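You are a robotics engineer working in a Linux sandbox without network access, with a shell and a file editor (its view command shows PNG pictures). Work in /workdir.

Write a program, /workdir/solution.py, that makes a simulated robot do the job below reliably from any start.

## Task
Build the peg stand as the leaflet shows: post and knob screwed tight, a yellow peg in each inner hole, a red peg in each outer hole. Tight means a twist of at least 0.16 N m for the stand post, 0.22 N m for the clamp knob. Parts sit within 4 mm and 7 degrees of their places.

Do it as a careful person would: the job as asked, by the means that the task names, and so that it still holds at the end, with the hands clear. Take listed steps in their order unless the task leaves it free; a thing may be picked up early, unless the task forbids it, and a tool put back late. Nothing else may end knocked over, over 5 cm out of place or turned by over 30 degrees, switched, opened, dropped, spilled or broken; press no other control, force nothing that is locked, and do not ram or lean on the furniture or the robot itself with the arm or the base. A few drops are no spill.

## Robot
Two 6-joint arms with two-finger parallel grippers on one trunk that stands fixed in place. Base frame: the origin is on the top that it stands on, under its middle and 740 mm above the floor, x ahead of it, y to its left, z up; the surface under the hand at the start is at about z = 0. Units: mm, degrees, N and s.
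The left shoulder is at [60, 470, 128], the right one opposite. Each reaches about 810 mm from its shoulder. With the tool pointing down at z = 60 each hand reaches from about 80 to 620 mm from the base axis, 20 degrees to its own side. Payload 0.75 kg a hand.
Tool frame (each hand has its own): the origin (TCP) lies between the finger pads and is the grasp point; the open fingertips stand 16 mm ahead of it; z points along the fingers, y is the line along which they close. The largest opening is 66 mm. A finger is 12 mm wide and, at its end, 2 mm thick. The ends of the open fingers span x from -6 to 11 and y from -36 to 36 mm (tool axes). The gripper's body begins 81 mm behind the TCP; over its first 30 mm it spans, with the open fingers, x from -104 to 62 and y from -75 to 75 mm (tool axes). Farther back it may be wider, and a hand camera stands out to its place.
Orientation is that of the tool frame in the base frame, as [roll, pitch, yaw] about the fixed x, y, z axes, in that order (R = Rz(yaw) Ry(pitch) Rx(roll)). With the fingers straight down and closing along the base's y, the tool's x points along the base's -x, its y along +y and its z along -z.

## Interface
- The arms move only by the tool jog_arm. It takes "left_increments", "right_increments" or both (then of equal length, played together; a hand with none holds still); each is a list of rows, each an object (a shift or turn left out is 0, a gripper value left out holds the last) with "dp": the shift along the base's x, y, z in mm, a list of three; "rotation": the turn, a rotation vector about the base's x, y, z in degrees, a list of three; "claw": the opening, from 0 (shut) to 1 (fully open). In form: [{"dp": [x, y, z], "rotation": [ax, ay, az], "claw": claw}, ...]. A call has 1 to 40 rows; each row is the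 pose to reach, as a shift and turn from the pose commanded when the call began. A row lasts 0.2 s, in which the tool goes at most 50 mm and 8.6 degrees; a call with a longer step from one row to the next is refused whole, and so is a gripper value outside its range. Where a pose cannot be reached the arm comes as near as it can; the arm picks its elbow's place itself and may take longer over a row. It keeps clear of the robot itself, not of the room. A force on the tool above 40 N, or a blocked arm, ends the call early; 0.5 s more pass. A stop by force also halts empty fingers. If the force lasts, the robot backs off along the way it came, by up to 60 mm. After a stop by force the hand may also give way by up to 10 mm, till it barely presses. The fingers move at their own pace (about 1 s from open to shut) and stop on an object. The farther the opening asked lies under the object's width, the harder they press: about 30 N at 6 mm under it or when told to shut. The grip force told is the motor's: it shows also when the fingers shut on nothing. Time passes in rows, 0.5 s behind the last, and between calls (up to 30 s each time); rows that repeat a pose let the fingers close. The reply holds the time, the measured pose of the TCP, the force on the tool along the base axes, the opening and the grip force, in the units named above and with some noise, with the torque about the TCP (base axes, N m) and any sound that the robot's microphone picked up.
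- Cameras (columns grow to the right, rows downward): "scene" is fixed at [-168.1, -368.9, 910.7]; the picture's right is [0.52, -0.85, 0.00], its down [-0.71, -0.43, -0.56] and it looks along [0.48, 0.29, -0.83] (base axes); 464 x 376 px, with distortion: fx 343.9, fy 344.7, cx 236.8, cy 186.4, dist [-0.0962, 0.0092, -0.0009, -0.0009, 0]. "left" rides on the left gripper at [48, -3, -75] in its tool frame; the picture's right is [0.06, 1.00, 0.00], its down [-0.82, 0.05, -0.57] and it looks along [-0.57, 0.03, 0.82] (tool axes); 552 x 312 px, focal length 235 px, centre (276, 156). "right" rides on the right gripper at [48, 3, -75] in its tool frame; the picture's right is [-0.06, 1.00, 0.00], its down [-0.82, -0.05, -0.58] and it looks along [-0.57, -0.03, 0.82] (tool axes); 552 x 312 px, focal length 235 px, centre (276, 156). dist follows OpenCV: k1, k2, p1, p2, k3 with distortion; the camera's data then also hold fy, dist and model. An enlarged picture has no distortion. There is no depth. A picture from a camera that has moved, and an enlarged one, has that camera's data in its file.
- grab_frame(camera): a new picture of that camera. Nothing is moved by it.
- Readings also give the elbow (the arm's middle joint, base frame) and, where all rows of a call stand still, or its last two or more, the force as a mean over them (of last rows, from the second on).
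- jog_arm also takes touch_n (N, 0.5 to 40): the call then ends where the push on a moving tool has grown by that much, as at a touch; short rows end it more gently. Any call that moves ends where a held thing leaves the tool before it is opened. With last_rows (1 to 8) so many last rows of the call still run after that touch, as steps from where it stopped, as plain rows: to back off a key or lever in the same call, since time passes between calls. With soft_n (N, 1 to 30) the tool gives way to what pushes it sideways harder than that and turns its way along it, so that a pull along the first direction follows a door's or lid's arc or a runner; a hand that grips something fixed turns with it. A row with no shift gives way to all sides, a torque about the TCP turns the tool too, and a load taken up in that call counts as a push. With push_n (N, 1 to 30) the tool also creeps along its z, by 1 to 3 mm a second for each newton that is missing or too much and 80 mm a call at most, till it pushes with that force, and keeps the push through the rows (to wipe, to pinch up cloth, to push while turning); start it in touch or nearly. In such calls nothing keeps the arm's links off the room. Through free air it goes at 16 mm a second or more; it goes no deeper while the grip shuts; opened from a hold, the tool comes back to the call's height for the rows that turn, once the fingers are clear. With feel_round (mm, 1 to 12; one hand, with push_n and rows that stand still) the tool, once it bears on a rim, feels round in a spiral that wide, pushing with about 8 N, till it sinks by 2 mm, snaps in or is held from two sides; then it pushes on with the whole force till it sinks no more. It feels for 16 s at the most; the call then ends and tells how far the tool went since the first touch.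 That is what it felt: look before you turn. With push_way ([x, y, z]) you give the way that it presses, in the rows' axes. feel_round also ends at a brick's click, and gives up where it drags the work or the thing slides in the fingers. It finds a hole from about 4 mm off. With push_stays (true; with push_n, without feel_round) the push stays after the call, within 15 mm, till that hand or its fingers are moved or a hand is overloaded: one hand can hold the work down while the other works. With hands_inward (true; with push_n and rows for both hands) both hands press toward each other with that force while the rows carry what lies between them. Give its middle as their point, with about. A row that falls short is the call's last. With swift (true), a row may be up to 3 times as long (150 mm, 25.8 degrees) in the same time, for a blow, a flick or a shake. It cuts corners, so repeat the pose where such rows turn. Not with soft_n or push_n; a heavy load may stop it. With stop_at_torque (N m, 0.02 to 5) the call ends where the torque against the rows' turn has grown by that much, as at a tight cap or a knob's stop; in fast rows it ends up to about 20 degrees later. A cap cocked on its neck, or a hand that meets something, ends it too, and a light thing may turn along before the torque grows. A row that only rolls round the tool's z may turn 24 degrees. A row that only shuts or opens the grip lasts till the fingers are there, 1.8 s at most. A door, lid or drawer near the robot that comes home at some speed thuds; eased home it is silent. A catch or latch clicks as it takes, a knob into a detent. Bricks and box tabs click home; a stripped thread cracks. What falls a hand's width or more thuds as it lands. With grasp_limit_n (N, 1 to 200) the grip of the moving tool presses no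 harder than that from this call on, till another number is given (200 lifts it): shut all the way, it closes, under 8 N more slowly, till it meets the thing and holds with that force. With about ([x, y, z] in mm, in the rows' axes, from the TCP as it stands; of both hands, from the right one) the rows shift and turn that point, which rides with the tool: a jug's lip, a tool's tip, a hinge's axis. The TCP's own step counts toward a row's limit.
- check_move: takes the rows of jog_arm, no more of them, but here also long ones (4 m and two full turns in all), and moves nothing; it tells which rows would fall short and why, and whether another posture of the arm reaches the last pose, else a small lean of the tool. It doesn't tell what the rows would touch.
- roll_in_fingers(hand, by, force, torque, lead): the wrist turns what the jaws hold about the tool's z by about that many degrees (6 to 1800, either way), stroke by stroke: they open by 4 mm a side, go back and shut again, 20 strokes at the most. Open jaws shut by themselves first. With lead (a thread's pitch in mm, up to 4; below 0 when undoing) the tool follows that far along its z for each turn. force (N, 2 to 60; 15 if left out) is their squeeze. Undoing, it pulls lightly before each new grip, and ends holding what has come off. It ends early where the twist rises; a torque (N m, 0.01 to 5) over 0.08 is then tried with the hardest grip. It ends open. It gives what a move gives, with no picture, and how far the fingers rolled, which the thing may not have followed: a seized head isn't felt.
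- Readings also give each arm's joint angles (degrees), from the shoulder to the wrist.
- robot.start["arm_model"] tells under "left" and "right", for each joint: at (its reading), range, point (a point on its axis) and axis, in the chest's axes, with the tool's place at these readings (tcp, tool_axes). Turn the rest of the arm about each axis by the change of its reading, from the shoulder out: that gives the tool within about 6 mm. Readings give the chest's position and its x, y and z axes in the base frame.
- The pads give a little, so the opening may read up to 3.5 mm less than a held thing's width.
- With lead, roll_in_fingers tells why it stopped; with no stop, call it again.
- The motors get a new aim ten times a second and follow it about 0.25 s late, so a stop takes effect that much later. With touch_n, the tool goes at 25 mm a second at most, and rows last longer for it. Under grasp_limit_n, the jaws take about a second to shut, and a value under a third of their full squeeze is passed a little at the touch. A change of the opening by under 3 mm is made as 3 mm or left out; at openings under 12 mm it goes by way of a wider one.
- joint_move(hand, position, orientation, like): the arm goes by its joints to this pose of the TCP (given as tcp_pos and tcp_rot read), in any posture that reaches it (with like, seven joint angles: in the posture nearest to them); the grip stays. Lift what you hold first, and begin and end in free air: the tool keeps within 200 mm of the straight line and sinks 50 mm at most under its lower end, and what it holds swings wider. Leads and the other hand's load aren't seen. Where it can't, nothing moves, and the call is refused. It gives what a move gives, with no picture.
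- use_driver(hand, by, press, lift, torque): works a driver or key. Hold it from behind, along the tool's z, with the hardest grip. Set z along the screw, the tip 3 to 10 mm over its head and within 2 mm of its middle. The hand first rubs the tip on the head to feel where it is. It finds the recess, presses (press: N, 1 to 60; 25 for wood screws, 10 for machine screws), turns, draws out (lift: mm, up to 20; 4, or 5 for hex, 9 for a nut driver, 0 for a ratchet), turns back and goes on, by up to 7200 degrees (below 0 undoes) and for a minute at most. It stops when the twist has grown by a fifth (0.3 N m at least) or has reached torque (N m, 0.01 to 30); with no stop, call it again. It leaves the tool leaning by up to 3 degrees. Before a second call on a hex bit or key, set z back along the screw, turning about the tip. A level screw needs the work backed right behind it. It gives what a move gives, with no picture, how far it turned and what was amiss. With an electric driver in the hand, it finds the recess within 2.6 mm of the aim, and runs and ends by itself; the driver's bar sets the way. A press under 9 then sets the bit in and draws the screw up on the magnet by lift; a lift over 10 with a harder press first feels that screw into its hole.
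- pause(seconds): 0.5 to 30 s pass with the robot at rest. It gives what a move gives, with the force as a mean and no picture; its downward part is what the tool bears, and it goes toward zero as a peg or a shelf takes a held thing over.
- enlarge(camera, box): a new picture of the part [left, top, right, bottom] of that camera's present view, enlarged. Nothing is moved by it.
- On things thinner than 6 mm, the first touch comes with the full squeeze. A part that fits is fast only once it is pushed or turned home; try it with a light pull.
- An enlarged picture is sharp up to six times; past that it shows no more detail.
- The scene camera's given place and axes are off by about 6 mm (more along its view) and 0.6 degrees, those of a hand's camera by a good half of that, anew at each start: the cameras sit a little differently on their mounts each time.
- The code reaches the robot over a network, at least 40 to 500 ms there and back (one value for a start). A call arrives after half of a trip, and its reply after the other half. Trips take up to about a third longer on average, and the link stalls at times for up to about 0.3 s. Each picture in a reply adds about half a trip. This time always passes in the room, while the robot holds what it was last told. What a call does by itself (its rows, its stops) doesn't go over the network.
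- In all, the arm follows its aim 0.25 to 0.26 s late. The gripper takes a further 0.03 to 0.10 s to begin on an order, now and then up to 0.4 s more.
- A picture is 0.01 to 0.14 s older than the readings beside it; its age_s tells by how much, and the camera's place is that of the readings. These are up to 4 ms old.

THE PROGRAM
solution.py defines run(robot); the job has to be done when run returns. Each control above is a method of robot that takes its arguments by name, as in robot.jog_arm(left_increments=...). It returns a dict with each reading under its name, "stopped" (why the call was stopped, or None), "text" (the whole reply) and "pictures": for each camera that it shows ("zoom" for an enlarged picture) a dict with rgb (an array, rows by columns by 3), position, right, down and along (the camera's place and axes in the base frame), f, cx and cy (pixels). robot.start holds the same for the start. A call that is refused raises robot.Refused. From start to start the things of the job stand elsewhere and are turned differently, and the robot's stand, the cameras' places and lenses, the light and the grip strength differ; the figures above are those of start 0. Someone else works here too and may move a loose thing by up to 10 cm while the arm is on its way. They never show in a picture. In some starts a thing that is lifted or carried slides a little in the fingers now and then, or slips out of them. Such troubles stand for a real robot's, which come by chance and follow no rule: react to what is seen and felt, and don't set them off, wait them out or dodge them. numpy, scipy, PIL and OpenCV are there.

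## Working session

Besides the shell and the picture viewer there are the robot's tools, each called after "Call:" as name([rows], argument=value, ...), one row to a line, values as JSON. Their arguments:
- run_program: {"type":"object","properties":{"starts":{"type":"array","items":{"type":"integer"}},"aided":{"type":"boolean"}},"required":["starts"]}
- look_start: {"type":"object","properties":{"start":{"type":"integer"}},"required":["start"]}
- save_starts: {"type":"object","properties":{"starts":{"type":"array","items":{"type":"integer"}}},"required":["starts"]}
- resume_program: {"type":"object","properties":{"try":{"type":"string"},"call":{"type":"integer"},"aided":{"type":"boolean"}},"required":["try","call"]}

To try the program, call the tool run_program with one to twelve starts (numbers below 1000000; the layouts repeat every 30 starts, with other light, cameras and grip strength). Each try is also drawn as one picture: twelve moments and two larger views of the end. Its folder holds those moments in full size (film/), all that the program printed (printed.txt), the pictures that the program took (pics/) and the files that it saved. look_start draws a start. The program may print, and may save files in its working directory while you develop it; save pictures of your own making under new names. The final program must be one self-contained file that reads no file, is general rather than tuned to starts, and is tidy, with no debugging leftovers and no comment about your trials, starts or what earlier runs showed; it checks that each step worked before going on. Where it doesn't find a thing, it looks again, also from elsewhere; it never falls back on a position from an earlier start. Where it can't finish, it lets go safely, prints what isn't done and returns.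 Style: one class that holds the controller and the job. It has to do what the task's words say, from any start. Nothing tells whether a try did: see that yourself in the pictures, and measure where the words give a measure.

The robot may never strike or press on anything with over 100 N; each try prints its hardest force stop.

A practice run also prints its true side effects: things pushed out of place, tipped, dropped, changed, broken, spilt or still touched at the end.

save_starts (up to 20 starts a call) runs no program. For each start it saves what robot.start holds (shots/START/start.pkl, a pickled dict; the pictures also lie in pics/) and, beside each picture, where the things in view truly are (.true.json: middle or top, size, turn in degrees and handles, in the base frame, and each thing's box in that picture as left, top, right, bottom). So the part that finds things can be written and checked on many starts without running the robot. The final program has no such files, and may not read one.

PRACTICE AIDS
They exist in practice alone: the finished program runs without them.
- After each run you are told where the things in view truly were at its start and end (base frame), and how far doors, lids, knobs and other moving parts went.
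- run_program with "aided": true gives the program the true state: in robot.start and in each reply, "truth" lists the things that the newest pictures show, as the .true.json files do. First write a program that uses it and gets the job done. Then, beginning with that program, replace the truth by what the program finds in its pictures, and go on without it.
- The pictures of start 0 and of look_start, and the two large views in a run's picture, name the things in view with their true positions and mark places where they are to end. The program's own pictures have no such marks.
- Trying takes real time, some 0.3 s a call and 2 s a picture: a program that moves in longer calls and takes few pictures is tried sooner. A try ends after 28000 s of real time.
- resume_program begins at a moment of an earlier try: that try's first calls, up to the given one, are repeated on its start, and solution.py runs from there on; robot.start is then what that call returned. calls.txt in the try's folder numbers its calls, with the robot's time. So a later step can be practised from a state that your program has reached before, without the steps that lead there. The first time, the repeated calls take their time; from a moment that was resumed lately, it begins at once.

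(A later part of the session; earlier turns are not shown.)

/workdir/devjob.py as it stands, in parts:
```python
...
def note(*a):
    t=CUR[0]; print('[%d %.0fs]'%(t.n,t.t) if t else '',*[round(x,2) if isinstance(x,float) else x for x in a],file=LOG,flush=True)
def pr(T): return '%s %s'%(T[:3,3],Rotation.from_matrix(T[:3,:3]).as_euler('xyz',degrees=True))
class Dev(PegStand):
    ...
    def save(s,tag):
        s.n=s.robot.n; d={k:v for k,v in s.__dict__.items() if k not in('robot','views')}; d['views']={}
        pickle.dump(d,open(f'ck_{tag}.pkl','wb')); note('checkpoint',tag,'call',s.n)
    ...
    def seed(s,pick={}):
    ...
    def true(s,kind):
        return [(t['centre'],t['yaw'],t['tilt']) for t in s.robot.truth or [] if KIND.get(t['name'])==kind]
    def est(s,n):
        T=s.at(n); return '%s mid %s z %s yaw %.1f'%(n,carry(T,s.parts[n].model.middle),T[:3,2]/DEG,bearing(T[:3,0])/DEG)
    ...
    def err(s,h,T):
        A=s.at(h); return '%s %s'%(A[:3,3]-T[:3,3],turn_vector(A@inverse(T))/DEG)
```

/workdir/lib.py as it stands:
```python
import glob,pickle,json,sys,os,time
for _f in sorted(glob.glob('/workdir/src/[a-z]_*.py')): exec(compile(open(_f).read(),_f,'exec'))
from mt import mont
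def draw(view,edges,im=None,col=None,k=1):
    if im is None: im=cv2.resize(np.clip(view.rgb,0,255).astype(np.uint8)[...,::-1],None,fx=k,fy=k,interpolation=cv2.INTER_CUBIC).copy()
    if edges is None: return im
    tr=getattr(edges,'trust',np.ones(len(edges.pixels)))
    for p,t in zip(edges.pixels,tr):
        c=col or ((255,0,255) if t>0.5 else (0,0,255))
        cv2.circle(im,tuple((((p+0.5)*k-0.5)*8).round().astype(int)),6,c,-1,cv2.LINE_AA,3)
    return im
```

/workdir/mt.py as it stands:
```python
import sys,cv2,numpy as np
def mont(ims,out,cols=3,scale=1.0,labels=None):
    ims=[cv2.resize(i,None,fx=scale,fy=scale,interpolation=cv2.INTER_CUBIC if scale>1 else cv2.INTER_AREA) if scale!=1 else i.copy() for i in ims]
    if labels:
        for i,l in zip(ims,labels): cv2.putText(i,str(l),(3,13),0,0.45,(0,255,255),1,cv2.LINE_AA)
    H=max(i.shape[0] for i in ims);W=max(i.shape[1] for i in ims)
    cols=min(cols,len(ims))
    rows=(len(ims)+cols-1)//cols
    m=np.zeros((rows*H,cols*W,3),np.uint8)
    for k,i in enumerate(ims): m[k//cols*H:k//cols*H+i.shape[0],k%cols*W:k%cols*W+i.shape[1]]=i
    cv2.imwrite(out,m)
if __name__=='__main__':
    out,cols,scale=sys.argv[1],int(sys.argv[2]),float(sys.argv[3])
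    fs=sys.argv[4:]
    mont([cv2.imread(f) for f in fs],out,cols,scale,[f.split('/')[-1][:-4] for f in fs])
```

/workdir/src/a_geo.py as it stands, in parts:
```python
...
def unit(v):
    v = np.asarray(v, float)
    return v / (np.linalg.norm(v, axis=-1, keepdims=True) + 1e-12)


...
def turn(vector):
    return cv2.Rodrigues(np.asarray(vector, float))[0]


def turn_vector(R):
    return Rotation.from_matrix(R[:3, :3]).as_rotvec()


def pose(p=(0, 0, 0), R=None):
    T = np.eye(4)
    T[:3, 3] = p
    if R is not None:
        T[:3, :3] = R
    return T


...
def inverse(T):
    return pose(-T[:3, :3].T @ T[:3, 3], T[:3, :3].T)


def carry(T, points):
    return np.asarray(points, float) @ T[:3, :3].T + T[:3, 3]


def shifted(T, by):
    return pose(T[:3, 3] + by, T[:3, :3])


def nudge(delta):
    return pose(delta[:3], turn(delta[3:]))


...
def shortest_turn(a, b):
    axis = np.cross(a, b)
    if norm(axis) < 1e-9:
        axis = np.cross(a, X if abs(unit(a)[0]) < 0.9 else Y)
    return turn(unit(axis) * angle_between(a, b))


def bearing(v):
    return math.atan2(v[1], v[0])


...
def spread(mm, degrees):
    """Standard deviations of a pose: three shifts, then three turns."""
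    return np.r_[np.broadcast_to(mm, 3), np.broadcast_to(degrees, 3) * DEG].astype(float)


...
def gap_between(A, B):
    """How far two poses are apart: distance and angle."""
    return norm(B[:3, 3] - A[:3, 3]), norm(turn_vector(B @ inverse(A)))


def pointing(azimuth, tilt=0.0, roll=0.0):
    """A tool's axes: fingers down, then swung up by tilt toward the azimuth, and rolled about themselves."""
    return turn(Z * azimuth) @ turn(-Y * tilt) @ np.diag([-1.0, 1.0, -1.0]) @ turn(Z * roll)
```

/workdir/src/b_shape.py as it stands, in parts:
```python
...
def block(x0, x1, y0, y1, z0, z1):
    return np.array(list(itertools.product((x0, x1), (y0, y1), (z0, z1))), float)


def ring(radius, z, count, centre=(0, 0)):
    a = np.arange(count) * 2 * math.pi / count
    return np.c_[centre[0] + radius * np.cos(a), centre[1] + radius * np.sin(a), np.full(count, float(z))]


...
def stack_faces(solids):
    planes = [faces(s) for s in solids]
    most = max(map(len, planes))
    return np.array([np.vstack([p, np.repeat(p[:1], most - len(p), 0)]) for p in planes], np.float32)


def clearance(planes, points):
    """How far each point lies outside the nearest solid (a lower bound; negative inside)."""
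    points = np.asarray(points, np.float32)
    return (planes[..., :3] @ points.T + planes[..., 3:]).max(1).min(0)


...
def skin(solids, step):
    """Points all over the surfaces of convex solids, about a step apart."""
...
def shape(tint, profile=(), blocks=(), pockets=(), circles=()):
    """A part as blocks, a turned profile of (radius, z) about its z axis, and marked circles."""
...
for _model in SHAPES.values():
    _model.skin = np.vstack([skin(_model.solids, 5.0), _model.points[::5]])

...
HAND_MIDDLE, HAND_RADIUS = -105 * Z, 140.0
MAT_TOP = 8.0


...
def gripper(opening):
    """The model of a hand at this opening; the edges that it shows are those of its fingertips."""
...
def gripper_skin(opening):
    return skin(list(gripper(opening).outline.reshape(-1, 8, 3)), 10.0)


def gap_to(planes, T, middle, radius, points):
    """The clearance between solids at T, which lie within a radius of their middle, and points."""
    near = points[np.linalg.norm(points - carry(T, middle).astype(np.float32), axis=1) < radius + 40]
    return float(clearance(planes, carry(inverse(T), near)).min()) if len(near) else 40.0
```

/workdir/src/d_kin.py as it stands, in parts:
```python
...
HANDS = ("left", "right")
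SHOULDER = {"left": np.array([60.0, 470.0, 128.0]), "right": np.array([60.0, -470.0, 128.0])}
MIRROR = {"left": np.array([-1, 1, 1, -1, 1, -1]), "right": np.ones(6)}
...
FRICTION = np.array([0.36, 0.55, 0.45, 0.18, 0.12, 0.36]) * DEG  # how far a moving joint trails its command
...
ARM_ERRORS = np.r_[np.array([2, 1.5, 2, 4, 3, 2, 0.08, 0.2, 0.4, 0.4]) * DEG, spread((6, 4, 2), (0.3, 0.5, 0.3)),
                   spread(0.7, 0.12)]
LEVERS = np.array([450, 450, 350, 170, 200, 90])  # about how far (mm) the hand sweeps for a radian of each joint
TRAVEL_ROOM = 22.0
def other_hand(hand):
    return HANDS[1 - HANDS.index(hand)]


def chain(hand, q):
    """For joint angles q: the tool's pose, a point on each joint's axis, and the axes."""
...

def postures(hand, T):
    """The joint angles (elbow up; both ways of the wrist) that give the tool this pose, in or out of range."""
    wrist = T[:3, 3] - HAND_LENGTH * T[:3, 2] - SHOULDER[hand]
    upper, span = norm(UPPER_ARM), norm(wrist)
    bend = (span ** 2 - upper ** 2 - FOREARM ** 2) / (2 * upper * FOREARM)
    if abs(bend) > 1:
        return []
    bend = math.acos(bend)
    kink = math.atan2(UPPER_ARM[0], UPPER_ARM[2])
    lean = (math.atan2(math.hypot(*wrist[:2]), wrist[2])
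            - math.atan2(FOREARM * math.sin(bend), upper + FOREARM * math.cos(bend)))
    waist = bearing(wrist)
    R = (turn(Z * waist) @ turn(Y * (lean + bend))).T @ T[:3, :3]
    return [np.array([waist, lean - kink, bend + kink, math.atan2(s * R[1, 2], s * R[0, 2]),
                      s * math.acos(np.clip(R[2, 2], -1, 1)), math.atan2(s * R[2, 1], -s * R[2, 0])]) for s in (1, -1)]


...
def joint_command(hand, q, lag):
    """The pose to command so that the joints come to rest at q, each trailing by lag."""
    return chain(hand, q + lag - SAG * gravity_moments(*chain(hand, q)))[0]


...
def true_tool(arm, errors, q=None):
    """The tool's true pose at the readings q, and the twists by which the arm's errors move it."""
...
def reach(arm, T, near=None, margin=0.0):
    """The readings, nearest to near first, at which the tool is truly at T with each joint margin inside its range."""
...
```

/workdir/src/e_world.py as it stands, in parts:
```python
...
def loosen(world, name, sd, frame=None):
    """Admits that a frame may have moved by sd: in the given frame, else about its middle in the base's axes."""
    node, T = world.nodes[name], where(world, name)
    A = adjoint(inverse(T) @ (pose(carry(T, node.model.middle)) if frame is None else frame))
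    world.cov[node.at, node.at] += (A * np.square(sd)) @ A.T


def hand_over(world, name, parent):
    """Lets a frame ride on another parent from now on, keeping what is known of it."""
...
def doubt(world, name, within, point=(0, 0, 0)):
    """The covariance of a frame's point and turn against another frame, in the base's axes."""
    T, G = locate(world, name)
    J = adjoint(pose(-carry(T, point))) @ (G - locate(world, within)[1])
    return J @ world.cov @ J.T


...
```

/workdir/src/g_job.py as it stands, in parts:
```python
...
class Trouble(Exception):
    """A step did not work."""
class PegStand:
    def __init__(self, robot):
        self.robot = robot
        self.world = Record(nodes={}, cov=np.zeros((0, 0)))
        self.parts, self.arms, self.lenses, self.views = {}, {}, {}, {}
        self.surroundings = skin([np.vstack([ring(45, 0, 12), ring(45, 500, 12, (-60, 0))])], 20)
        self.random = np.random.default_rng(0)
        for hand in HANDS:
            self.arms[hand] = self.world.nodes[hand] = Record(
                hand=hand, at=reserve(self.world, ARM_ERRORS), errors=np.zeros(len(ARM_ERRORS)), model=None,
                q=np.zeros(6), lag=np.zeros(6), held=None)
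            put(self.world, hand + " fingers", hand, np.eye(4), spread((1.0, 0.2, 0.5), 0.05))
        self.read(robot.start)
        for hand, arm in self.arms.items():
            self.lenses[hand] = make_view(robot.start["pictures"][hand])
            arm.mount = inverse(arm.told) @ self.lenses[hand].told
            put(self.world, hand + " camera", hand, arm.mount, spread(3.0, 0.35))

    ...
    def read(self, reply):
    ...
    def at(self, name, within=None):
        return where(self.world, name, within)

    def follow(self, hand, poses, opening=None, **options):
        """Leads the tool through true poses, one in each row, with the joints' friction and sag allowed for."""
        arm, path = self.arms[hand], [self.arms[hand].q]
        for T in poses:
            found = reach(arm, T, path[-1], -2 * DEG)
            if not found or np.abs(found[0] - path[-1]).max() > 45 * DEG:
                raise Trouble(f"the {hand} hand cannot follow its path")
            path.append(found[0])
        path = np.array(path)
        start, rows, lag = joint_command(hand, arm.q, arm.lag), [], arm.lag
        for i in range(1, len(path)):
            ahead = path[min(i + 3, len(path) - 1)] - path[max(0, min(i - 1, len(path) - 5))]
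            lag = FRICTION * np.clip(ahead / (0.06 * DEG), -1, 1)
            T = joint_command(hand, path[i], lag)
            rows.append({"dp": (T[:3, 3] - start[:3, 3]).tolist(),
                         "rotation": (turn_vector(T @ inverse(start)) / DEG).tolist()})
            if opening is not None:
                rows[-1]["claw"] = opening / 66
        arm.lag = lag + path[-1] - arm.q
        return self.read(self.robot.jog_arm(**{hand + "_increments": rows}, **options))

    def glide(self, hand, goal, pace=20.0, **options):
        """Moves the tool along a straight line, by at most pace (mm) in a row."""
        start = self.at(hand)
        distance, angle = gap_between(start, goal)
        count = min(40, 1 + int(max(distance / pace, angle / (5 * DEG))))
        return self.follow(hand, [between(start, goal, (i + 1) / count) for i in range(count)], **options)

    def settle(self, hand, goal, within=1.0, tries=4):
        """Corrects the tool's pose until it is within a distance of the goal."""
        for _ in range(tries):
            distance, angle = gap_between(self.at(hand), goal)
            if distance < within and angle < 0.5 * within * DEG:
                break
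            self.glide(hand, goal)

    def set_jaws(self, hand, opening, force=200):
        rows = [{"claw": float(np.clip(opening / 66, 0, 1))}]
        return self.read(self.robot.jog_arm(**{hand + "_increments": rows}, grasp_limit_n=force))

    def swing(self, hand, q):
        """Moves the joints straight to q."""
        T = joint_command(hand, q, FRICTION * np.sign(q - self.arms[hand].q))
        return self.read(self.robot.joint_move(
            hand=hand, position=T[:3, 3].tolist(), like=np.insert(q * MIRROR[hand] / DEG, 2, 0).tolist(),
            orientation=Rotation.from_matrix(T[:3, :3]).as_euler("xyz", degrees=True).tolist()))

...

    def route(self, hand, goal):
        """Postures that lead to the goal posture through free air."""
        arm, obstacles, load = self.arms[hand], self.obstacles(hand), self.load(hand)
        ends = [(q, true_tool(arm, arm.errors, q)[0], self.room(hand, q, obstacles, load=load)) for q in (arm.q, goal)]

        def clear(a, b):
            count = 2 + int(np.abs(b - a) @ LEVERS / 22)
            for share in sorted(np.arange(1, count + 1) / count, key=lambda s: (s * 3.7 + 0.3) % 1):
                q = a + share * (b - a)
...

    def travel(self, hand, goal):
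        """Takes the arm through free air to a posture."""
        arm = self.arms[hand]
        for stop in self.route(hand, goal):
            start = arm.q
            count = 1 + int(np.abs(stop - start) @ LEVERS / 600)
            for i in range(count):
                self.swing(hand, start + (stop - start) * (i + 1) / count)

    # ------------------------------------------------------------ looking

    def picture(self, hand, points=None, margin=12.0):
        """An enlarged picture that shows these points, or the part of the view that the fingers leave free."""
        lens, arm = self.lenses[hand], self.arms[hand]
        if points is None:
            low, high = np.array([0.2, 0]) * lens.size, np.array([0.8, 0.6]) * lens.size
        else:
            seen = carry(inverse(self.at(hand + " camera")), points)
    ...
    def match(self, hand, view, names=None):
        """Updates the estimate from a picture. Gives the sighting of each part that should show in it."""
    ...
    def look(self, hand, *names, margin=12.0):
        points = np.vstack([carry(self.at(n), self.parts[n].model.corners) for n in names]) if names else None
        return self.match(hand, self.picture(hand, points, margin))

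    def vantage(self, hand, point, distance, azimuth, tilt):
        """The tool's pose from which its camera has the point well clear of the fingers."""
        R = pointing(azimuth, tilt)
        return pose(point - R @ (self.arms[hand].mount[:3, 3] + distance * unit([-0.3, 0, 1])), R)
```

View /workdir/v/a.png

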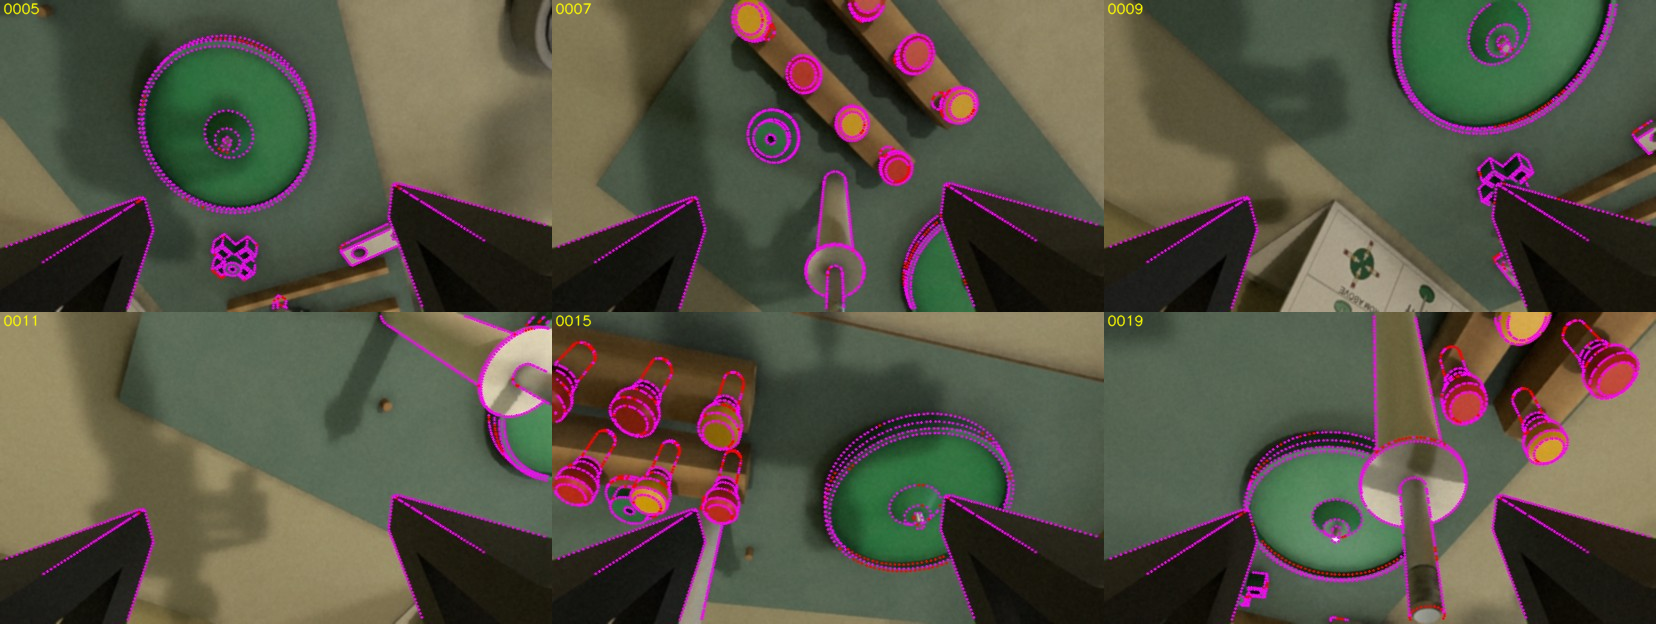

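```bash
cd /workdir && python - <<'E'
p='src/g_job.py'; s=open(p).read()
i=s.index('    def follow(self'); j=s.index('    def glide(')
s=s[:i]+'''    def lead(self, hand, path, opening=None, **options):
        """Leads the joints through postures, one in each row, with their friction and sag allowed for."""
        arm = self.arms[hand]
        path, start, rows = [arm.q, *path], joint_command(hand, arm.q, arm.lag), []
        for i in range(1, len(path)):
            ahead = path[min(i + 2, len(path) - 1)] - path[max(0, min(i - 1, len(path) - 5))]
            lag = FRICTION * np.clip(ahead / (0.06 * DEG), -1, 1)
            T = joint_command(hand, path[i], lag)
            rows.append({"dp": (T[:3, 3] - start[:3, 3]).tolist(),
                         "rotation": (turn_vector(T @ inverse(start)) / DEG).tolist()})
            if opening is not None:
                rows[-1]["claw"] = opening / 66
        arm.lag = lag + path[-1] - arm.q
        return self.read(self.robot.jog_arm(**{hand + "_increments": rows}, **options))

    def follow(self, hand, poses, **options):
        """Leads the tool through true poses, one in each row."""
        path = [self.arms[hand].q]
        for T in poses:
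            found = reach(self.arms[hand], T, path[-1], -2 * DEG)
            if not found or np.abs(found[0] - path[-1]).max() > 45 * DEG:
                raise Trouble(f"the {hand} hand cannot follow its path")
            path.append(found[0])
        return self.lead(hand, path[1:], **options)

'''+s[j:]
i=s.index('    def swing(self'); j=s.index('    def route(')
s=s[:i]+'''    def swing(self, hand, goal):
        """Moves the joints straight to a posture."""
        start = self.arms[hand].q
        if min(start[4] * np.sign(goal[4]), abs(goal[4])) > 10 * DEG:
            tools = [chain(hand, q)[0] for q in np.linspace(start, goal, 11)]
            steps = np.array([gap_between(a, b) for a, b in zip(tools, tools[1:])]) / [36, 6 * DEG]
            count = 3 + int(10 * steps.max())
            shares = np.cumsum(np.minimum(np.minimum(np.arange(count) + 1, count - np.arange(count)), 3))
            path = start + np.outer(shares / shares[-1], goal - start)
            for rows in np.array_split(path, 1 + count // 40):
                if self.lead(hand, list(rows))["stopped"]:
                    break
            return
        count = 1 + int(np.abs(goal - start) @ LEVERS / 300)
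        for q in np.linspace(start, goal, count + 1)[1:]:
            T = joint_command(hand, q, FRICTION * np.sign(goal - start))
            reply = self.robot.joint_move(
                hand=hand, position=T[:3, 3].tolist(), like=np.insert(q * MIRROR[hand] / DEG, 2, 0).tolist(),
                orientation=Rotation.from_matrix(T[:3, :3]).as_euler("xyz", degrees=True).tolist())
            if self.read(reply)["stopped"]:
                break

    # ------------------------------------------------------------ keeping clear

    def obstacles(self, hand, ignore=()):
        """Points on all that this hand and its load must not touch."""
        other = self.arms[other_hand(hand)]
        points = [self.surroundings, carry(forearm_pose(other.hand, other.q), FOREARM_SKIN),
                  carry(self.at(other.hand), gripper_skin(2 * round(other.opening / 2)))]
        points += [carry(self.at(name), part.model.skin) for name, part in self.parts.items()
                   if name not in ignore and name != self.arms[hand].held]
        return cloud(np.vstack(points))

    def load(self, hand):
        """The held part's model and its pose in the tool's frame, or None."""
        held = self.arms[hand].held
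        return held and (self.parts[held].model, self.at(held, hand))

    def room(self, hand, q, obstacles, opening=None, load=None):
        """The least clearance, up to what travel needs, of a hand, its forearm and its load in a posture."""
        arm = self.arms[hand]
        T = true_tool(arm, arm.errors, q)[0]
        model = gripper(2 * round((arm.opening if opening is None else opening) / 2))
        bodies = [(model.body, model.outline, T), (FOREARM_FACES, FOREARM_BLOCK, forearm_pose(hand, q))]
        if load:
            bodies.append((load[0].planes, load[0].corners, T @ load[1]))
        least = TRAVEL_ROOM
        for planes, corners, T in bodies:
            least = gap_to(planes, T, obstacles, min(least, carry(T, corners)[:, 2].min() - MAT_TOP))
        return least

'''+s[j:]
i=s.index('    def travel(self'); j=s.index('    # ------------------------------------------------------------ looking')
s=s[:i]+'''    def travel(self, hand, goal):
        """Takes the arm through free air to a posture."""
        for stop in self.route(hand, goal):
            self.swing(hand, stop)
            if gap_between(self.arms[hand].told, chain(hand, stop)[0])[0] > 15:
                raise Trouble(f"the {hand} arm was held up on its way")

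'''+s[j:]
s=s.replace("self.surroundings = skin([np.vstack([ring(45, 0, 12), ring(45, 500, 12, (-60, 0))])], 20)","self.surroundings = skin(TRUNK, 20)")
open(p,'w').write(s)
p='src/b_shape.py'; s=open(p).read()
i=s.index('def gap_to(')
s=s[:i]+'''def cloud(points):
    """Points sorted into cells, so that the far ones can be passed over."""
    cells = np.floor(points / CELL).astype(int)
    _, first, cell = np.unique(cells @ [1, 1000, 1000000], return_index=True, return_inverse=True)
    return Record(points=points, cell=cell, centres=(cells[first] + 0.5) * CELL)


def gap_to(planes, T, obstacles, limit):
    """The clearance, up to a limit, between solids at T and a cloud."""
    back = inverse(T)
    near = clearance(planes, carry(back, obstacles.centres)) < limit + 0.87 * CELL
    if not near.any():
        return limit
    return min(limit, float(clearance(planes, carry(back, obstacles.points[near[obstacles.cell]])).min()))
'''
s=s.replace("MAT_TOP = 8.0\n","""FOREARM_BLOCK = block(-36, 36, -36, 36, -20, 300)
FOREARM_FACES, FOREARM_SKIN = stack_faces([FOREARM_BLOCK]), skin([FOREARM_BLOCK], 15.0)
TRUNK = [np.vstack([ring(45, 0, 12), ring(45, 500, 12, (-60, 0))]),
         *(np.vstack([ring(95, 0, 12, (60, y)), ring(70, 170, 12, (60, y))]) for y in (-470, 470))]
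MAT_TOP, CELL = 8.0, 30.0
""")
s=s.replace("skin(_model.solids, 5.0)","skin(_model.solids, 5.0 + len(_model.solids) * (_model.radius > 120))")
s=s.replace("5.0 + len(_model.solids) * (_model.radius > 120)","max(5.0, _model.radius / 16)")
open(p,'w').write(s)
p='src/d_kin.py'; s=open(p).read()
s=s.replace('''def postures(''','''def forearm_pose(hand, q):
    _, points, axes = chain(hand, q)
    return pose(points[2], np.c_[np.cross(axes[2], axes[3]), axes[2], axes[3]])


def postures(''')
s=s.replace("[4] <","[4] <")
open(p,'w').write(s)
E
cat > solution.py <<'E'
import sys; sys.path.insert(0,'/workdir')
from devjob import *
def run(robot):
    j=Dev(robot); j.seed(); shots=[]
    for h in HANDS: j.match(h,j.picture(h,carry(j.at(h),block(-10,10,-45,45,-25,16))),[h+' fingers'])
    for h in ('right','left'):
        sg=1 if h=='left' else -1
        for p,d,da,t,roll in (((260,0),400,0,5,0),((300,sg*250),380,0,-10,0),((440,sg*30),400,0,15,0),((470,sg*260),380,0,5,0),((260,sg*120),330,50*sg,15,0),((300,sg*120),330,-60*sg,15,0)):
            p=np.array([*p,20.]); az=bearing(p-SHOULDER[h])+da*DEG
            T=j.vantage(h,p,d,az,t*DEG); q=reach(j.arms[h],T)
            if not q: note('no reach',h,p); continue
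            t0=time.time(); c0=time.process_time(); j.travel(h,q[0]); note('travel',j.err(h,T),time.time()-t0,time.process_time()-c0)
            j.look(h); shots.append((j.views[h],j.at(h+' camera')))
        note('errors',j.arms[h].errors/ARM_ERRORS, np.sqrt(np.diag(doubt(j.world,h,None)))/spread(1,1))
        T=pose([280,sg*440,300],pointing(0)); j.travel(h,reach(j.arms[h],T)[0])
    j.save('survey'); pickle.dump([(v.rgb.astype(np.uint8),v.f,v.centre,C) for v,C in shots],open('shots.pkl','wb'))
    h='right'; T=pose([200,-80,290],pointing(bearing([140,390])))
    j.travel(h,reach(j.arms[h],T)[0]); note('travel',j.err(h,T))
    for i in range(10):
        G=T@nudge(j.random.normal(0,spread(3,1))) if i else T
        e=[]
        for k in range(3): j.glide(h,G); e.append(j.err(h,G))
        G=shifted(G,-12*Z); j.glide(h,G,pace=3); note(i,' | '.join(e),'   down',j.err(h,G))
E
```

```text
(no output)
```

Call:
run_program(starts=[12], aided=true)

```text
start 12: the program ran to its end; ended at 108 s after 72 calls; force stops 0; side effects: none; picture: runs/009_start12/film.png
truly, at the start (base frame, mm): weighted foot middle [314.0, -30.0, 28.0], turned 79.0 degrees; arm hub middle [388.0, 109.0, 25.0], turned -77.0 degrees; peg arm middle [197.0, 158.0, 10.0], turned 10.0 degrees; yellow hanging peg middle [220.0, -193.0, 46.0], turned -94.0 degrees; red hanging peg middle [213.0, -293.0, 46.0], turned -94.0 degrees; peg arm middle [203.0, 323.0, 14.0], turned -96.0 degrees; yellow hanging peg middle [281.0, -248.0, 46.0], turned -94.0 degrees; red hanging peg middle [217.0, -243.0, 46.0], turned -94.0 degrees; peg arm middle [337.0, 259.0, 27.0], turned 131.0 degrees; yellow hanging peg middle [274.0, -348.0, 46.0], turned -94.0 degrees; red hanging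 peg middle [285.0, -198.0, 46.0], turned -94.0 degrees; peg arm middle [461.0, 307.0, 14.0], turned -96.0 degrees; yellow hanging peg middle [209.0, -343.0, 46.0], turned -94.0 degrees; red hanging peg middle [278.0, -298.0, 46.0], turned -94.0 degrees; stand post middle [339.0, -218.0, 131.0], turned 76.0 degrees; clamp knob middle [341.0, -292.0, 18.0], turned -129.0 degrees
truly, at the end (base frame, mm): weighted foot middle [314.0, -30.0, 28.0], turned 79.0 degrees; arm hub middle [388.0, 109.0, 25.0], turned -77.0 degrees; peg arm middle [197.0, 158.0, 10.0], turned 10.0 degrees; peg arm middle [203.0, 323.0, 14.0], turned -96.0 degrees; yellow hanging peg middle [281.0, -248.0, 46.0], turned -94.0 degrees; peg arm middle [337.0, 259.0, 27.0], turned 131.0 degrees; yellow hanging peg middle [274.0, -348.0, 46.0], turned -94.0 degrees; red hanging peg middle [285.0, -198.0, 46.0], turned -94.0 degrees; peg arm middle [461.0, 307.0, 14.0], turned -96.0 degrees; red hanging peg middle [278.0, -298.0, 46.0], turned -94.0 degrees; stand post middle [339.0, -218.0, 131.0], turned 76.0 degrees; clamp knob middle [341.0, -292.0, 18.0], turned -129.0 degrees; peg stand board middle [355.0, -13.0, 27.0], turned -94.0 degrees; yellow t-shirt middle [376.0, 559.0, 32.0], its own corners (two of the hem, then the upper outer ends) [[377.0, 639.0, 1.0], [380.0, 566.0, 1.0], [274.0, 518.0, 1.0], [457.0, 608.0, 1.0]], the middle of its top edge [346.0, 477.0, 5.0], 20% lying open
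```

```bash
cd /workdir && cat runs/009_start12/log.txt | cut -c1-230 | grep -v "see right"
```

```text
[1 0s]   see left f298 chi 1 leftfingers:0.85
[3 4s] travel [ 2.4 -0.1 -0.4] [-0.1  0.3  0.1] 5.61 0.05
[5 7s] travel [-0.4  0.3 -0.6] [ 0.1 -0.2 -0.2] 3.85 0.02
[7 10s] travel [-0.6  0.7 -0.6] [-0.4  0.4  0.2] 3.75 0.02
[9 12s] travel [-0.5 -0.8 -0.3] [ 0.3 -0.2 -0.7] 3.61 0.02
[12 18s] travel [-0.4  1.3  2.1] [-0.1 -0.   0.6] 7.9 0.05
[16 28s] travel [ 1.  -1.6  1.9] [ 0.2  0.  -0.1] 15.83 0.29
[17 28s] errors [ 0.3  0.2 -0.4 -0.5  0.4 -0.1 -0.6 -0.1  1.1  0.3  0.   0.1 -0.5 -0.2  0.7  0.1  0.6 -0.4  0.1  1.2  0.3 -0.7] [0.4 0.5 0.5 0.1 0.1 0.1]
[19 37s] travel [ 2.6  0.7 -2. ] [0.1 0.3 0.4] 7.04 0.03
[20 37s]   see left f392 chi 7 foot:0.76 hub:0.86 yellow1:0.66 yellow2:0.67 red2:0.76 red3:0.58 post:0.74 leftfingers:0.88
[21 40s] travel [0.2 0.6 0.6] [-0.2 -0.3  0.3] 4.12 0.02
[22 40s]   see left f392 chi 13 foot:0.76 hub:0.87 arm1:0.81 arm2:0.75 arm3:0.89 arm4:0.41 leftfingers:0.88
[23 43s] travel [-1.3 -0.8 -0.5] [ 0.3  0.4 -0.4] 3.71 0.02
[24 43s]   see left f392 chi 2 foot:0.70 hub:0.87 red3:0.35 leftfingers:0.88
[25 45s] travel [2.  0.9 1.2] [ 0.  -0.3  0.4] 3.82 0.02
[26 45s]   see left f392 chi 3 hub:0.87 arm3:0.83 arm4:0.36 leftfingers:0.88
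[27 49s] travel [-2.3 -0.7  0.8] [ 0.1 -0.1 -0.5] 4.49 0.03
[28 49s]   see left f392 chi 21 foot:0.76 hub:0.82 arm1:0.89 arm2:0.86 arm3:0.86 leftfingers:0.88
[29 54s] travel [-0.2 -0.5 -0.8] [0.4 0.  0.3] 8.07 0.04
[30 54s]   see left f392 chi 12 foot:0.74 hub:0.86 arm1:0.85 leftfingers:0.87
[30 54s] errors [ 0.5  0.4  0.  -0.6  0.2 -0.9 -0.1 -0.4  0.6  0.2 -0.   0.7  1.3 -0.  -0.3  0.1  1.1  0.2  0.1 -1.1 -0.4  0. ] [0.7 0.7 0.6 0.1 0.1 0.1]
[31 60s] checkpoint survey call 31
[32 64s] travel [ 0.3 -0.2 -0.1] [ 0.1 -0.1  0.1]
[36 68s] 0 [-0.2  0.7 -0.3] [ 0.   0.1 -0.1] | [0.3 0.1 0.2] [-0.2 -0.   0.2] | [0.1 0.2 0.2] [-0.2  0.1  0. ]    down [ 0.1  0.5 -2.3] [-0.1  0.  -0.1]
[40 73s] 1 [-0.1 -1.4  1. ] [ 0.2  0.  -0.3] | [-1.   0.1  0.6] [ 0.1 -0.2  0.4] | [ 0.4  0.9 -0.4] [-0.1  0.1 -0.2]    down [-0.5  0.5 -1.5] [-0.2  0.2  0.7]
[44 77s] 2 [ 1.9 -2.3  1.2] [ 0.5  0.  -0.3] | [-0.6  0.5  0.7] [-0.5 -0.1  0. ] | [ 0.2  1.3 -1.7] [0.1 0.1 0. ]    down [ 0.9 -0.8 -0.2] [ 0.1 -0.3 -0.4]
[48 81s] 3 [-1.2 -0.6  2. ] [ 0.2 -0.1  0.2] | [-0.2 -0.1 -1. ] [-0.5  0.1 -0.2] | [-0.1  1.1 -2.5] [0.2 0.3 0.3]    down [ 2.  -0.7  1.1] [-0.2 -0.4 -0.1]
[52 86s] 4 [ 1.2 -0.4 -1.1] [-0.1  0.2 -0.3] | [-1.   0.9  1.9] [0.2 0.1 0.3] | [-0.6 -0.7 -1.1] [-0.2 -0.1 -0.1]    down [-0.3 -0.4  0.9] [0.1 0.2 0.1]
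[56 90s] 5 [-0.1 -1.7 -1.2] [-0.1 -0.5  0.2] | [-0.7  0.5  1.1] [ 0.2  0.5 -0.1] | [ 1.5 -0.6  1. ] [-0.2 -0.2 -0.1]    down [-1.1  1.5 -2. ] [-0.2  0.3  0.1]
[60 94s] 6 [-1.   0.7  0. ] [ 0.2 -0.   0.3] | [-0.1 -0.6  2.1] [-0.1 -0.2 -0.4] | [-0.1  0.1  0.7] [-0.  -0.1  0.3]    down [ 0.5  0.4 -1.6] [ 0.2  0.3 -0.2]
[64 99s] 7 [-0.6 -1.9  0. ] [-0.2 -0.   0.3] | [0.  0.9 0. ] [ 0.  -0.1  0.1] | [-0.3  0.4  0. ] [-0.1 -0.   0. ]    down [ 0.5  0.5 -1.1] [-0.2 -0.   0. ]
[68 103s] 8 [-1.   0.   0.2] [ 0.4 -0.1  0.2] | [ 2.  -0.7  1.1] [-0.2 -0.3 -0.3] | [ 0.2  0.  -2.3] [-0.1  0.2 -0.1]    down [0.2 0.4 1.6] [-0.1  0.2 -0.1]
[72 108s] 9 [-0.9 -1.   1. ] [ 0.2 -0.2  0. ] | [ 1.  -0.   0.1] [0.1 0.1 0.1] | [ 1.  -0.2 -0.2] [-0.1  0.1 -0.1]    down [-0.2  1.2 -1.5] [-0.2 -0.1 -0.1]
```

```bash
cd /workdir && cat > ortho.py <<'E'
from lib import *
sh=pickle.load(open(sys.argv[1]+'/shots.pkl','rb'))
M=pose([*eval(sys.argv[2])[:2],0],turn(Z*(eval(sys.argv[2])[2]+90)*DEG))
def ortho(z,ids):
    xs=np.arange(260,-260,-1.);ys=np.arange(460,-460,-1.)
    P=np.stack([*np.meshgrid(xs,ys,indexing='ij'),np.full((len(xs),len(ys)),z)],-1); out=np.zeros(P.shape[:2]+(3,)); best=np.zeros(P.shape[:2])
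    for i in ids:
        rgb,f,c,C=sh[i]; S=carry(inverse(C)@M,P); px=(S[...,:2]/S[...,2:]*f+c).astype(np.float32)
        ok=(px>0).all(-1)&(px<[551,311]).all(-1)&~((px[...,1]>170)&(np.abs(px[...,0]-276)>100))
        d=carry(M,P)-C[:3,3]; w=ok*(-unit(d)[...,2])
        im=cv2.remap(rgb,px,None,cv2.INTER_LINEAR); m=w>best; out[m]=im[m]; best[m]=w[m]
    out=(out*1.5).clip(0,255).astype(np.uint8)[...,::-1].copy()
    for x in range(-250,251,50): cv2.line(out,(0,260-x),(919,260-x),(255,255,0),1); cv2.putText(out,str(x),(0,258-x),0,.35,(255,255,255))
    for y in range(-450,451,50): cv2.line(out,(460-y,0),(460-y,519),(255,255,0),1); cv2.putText(out,str(y),(462-y,518),0,.35,(255,255,255))
    return out
mont([ortho(8,range(len(sh))),ortho(float(sys.argv[3]),range(len(sh)))],'v/a.png',2)
E
python ortho.py runs/009_start12 '(355,-13,-94)' 30
```

```text
(no output)
```

View /workdir/v/a.png

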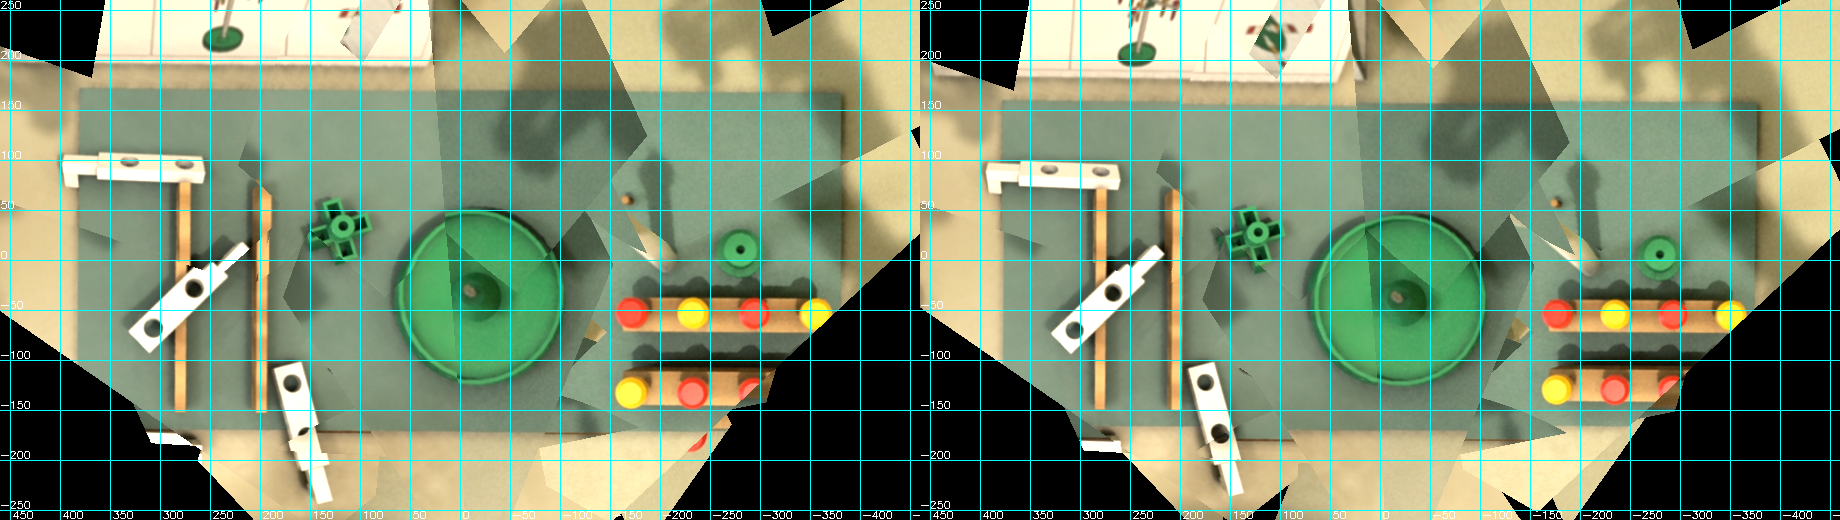

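```bash
cd /workdir && cat >> devjob.py <<'E'
    def xpick(s,h,n,G,op,back=45,lift=40,force=200):
        """G: grasp in the part's frame"""
        T=s.at(n)@G; s.set_jaws(h,op); s.travel(h,reach(s.arms[h],T@pose(-back*Z))[0]); s.look(h,n)
        T=s.at(n)@G; s.glide(h,T@pose(-12*Z)); s.settle(h,T@pose(-12*Z)); s.look(h,n)
        T=s.at(n)@G; s.glide(h,T,pace=4); s.settle(h,T); note('at grasp',s.err(h,T))
        r=s.set_jaws(h,0,force); note('shut',s.arms[h].opening,r[h+'_gripper_force'],s.err(h,T))
        hand_over(s.world,n,h); s.arms[h].held=n; loosen(s.world,n,spread(1.5,2))
        r=s.glide(h,shifted(s.at(h),lift*Z),pace=8); note('lifted',s.arms[h].opening,s.arms[h].force,r['stopped'])
        s.look(h,n); note('in hand',pr(inverse(G)@s.at(h,n)),s.est(n),s.true(s.parts[n].kind)[:1])
    def xrelease(s,h,op,parent=None,up=40):
        n=s.arms[h].held; hand_over(s.world,n,parent); s.arms[h].held=None; s.set_jaws(h,op); loosen(s.world,n,spread(1.5,1))
        if up: s.glide(h,s.at(h)@pose(-up*Z),pace=10)
    def side(s,h,p,dist=170,az=0,tilt=75):
        T=s.vantage(h,p,dist,bearing(p-SHOULDER[h])+az*DEG,tilt*DEG); s.travel(h,reach(s.arms[h],T)[0])
    def spot(s,h,p,r=25):
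        return s.match(h,s.picture(h,np.array([p]),r))
    def F(s,h): return 'F %s M %s'%(s.arms[h].force,(s.arms[h].torque*100))
E
cat > solution.py <<'E'
import sys; sys.path.insert(0,'/workdir')
from devjob import *
def run(robot):
    j=Dev(robot,'/workdir/runs/009_start12/ck_survey.pkl'); h='right'
    def G(n,z,az,tilt=0): return inverse(j.at(n))@pose(carry(j.at(n),z*Z),pointing(az,tilt*DEG))
    az=bearing(j.at('foot')[:3,3]-SHOULDER[h])
    j.xpick(h,'foot',G('foot',44,az),35,lift=25)
    r=j.robot.pause(seconds=1); j.read(r); note(j.F(h))
    T=pose([270,-72,8+20],j.at('foot')[:3,:3])@j.at(h,'foot'); j.glide(h,T); j.settle(h,T,1.5); j.look(h,'foot'); note(j.est('foot'),j.true('foot'))
    for i in range(4):
        j.glide(h,shifted(j.at(h),-7*Z),pace=3); note('down',j.at('foot')[:3,3],j.F(h))
    j.xrelease(h,40); loosen(j.world,'foot',spread(3,2)); j.look(h,'foot'); j.look(h,'foot'); note(j.est('foot'),j.true('foot'))
    j.save('foot')
    j.xpick(h,'post',G('post',208,az),55,back=70,lift=60)
    j.save('post')
    stud=carry(j.at('foot'),40*Z); j.side('left',stud,200,0,45)
    def aim(up):
        P=j.at('post'); R=shortest_turn(P[:3,2],Z)@P[:3,:3]
        return pose(carry(j.at('foot'),(40+up)*Z),R)@j.at(h,'post')
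    j.travel(h,reach(j.arms[h],aim(25))[0]); j.look(h,'post','foot'); j.look('left','post','foot')
    for i in range(2):
        j.glide(h,aim(5)); j.settle(h,aim(5),0.7); j.spot('left',stud,30); note('post-foot',pr(j.at('post','foot')))
    j.settle(h,aim(5),0.7); j.save('over')
    for i in range(5):
        j.glide(h,shifted(j.at(h),-4*Z),pace=2); note('down',j.at('post','foot')[:3,3],j.F(h))
        loosen(j.world,'post',spread(1,.5)); j.spot('left',stud,30); note('post-foot',pr(j.at('post','foot')))
    j.save('down')
E
```

```text
(no output)
```

Call:
resume_program(try="009_start12", call=31, aided=true)

```text
start 12: the program ran to its end; ended at 146 s after 76 calls; force stops 1, the hardest at 40 N; side effects: drip post is still touched; picture: runs/010_start12/film.png
truly, at the start (base frame, mm): weighted foot middle [314.0, -30.0, 28.0], turned 79.0 degrees; arm hub middle [388.0, 109.0, 25.0], turned -77.0 degrees; peg arm middle [197.0, 158.0, 10.0], turned 10.0 degrees; yellow hanging peg middle [220.0, -193.0, 46.0], turned -94.0 degrees; red hanging peg middle [213.0, -293.0, 46.0], turned -94.0 degrees; peg arm middle [203.0, 323.0, 14.0], turned -96.0 degrees; yellow hanging peg middle [281.0, -248.0, 46.0], turned -94.0 degrees; red hanging peg middle [217.0, -243.0, 46.0], turned -94.0 degrees; peg arm middle [337.0, 259.0, 27.0], turned 131.0 degrees; yellow hanging peg middle [274.0, -348.0, 46.0], turned -94.0 degrees; red hanging peg middle [285.0, -198.0, 46.0], turned -94.0 degrees; peg arm middle [461.0, 307.0, 14.0], turned -96.0 degrees; yellow hanging peg middle [209.0, -343.0, 46.0], turned -94.0 degrees; red hanging peg middle [278.0, -298.0, 46.0], turned -94.0 degrees; stand post middle [339.0, -218.0, 131.0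], turned 76.0 degrees; clamp knob middle [341.0, -292.0, 18.0], turned -129.0 degrees
truly, at the end (base frame, mm): weighted foot middle [274.0, -68.0, 28.0], turned 78.0 degrees; arm hub middle [388.0, 108.0, 25.0], turned -77.0 degrees; peg arm middle [197.0, 157.0, 10.0], turned 10.0 degrees; peg arm middle [203.0, 323.0, 14.0], turned -96.0 degrees; peg arm middle [336.0, 258.0, 27.0], turned 130.0 degrees; yellow hanging peg middle [273.0, -348.0, 46.0], turned -94.0 degrees; peg arm middle [460.0, 306.0, 14.0], turned -97.0 degrees; stand post middle [274.0, -68.0, 161.0], turned 77.0 degrees; clamp knob middle [341.0, -292.0, 18.0], turned -129.0 degrees; peg stand board middle [354.0, -14.0, 27.0], turned -94.0 degrees
```

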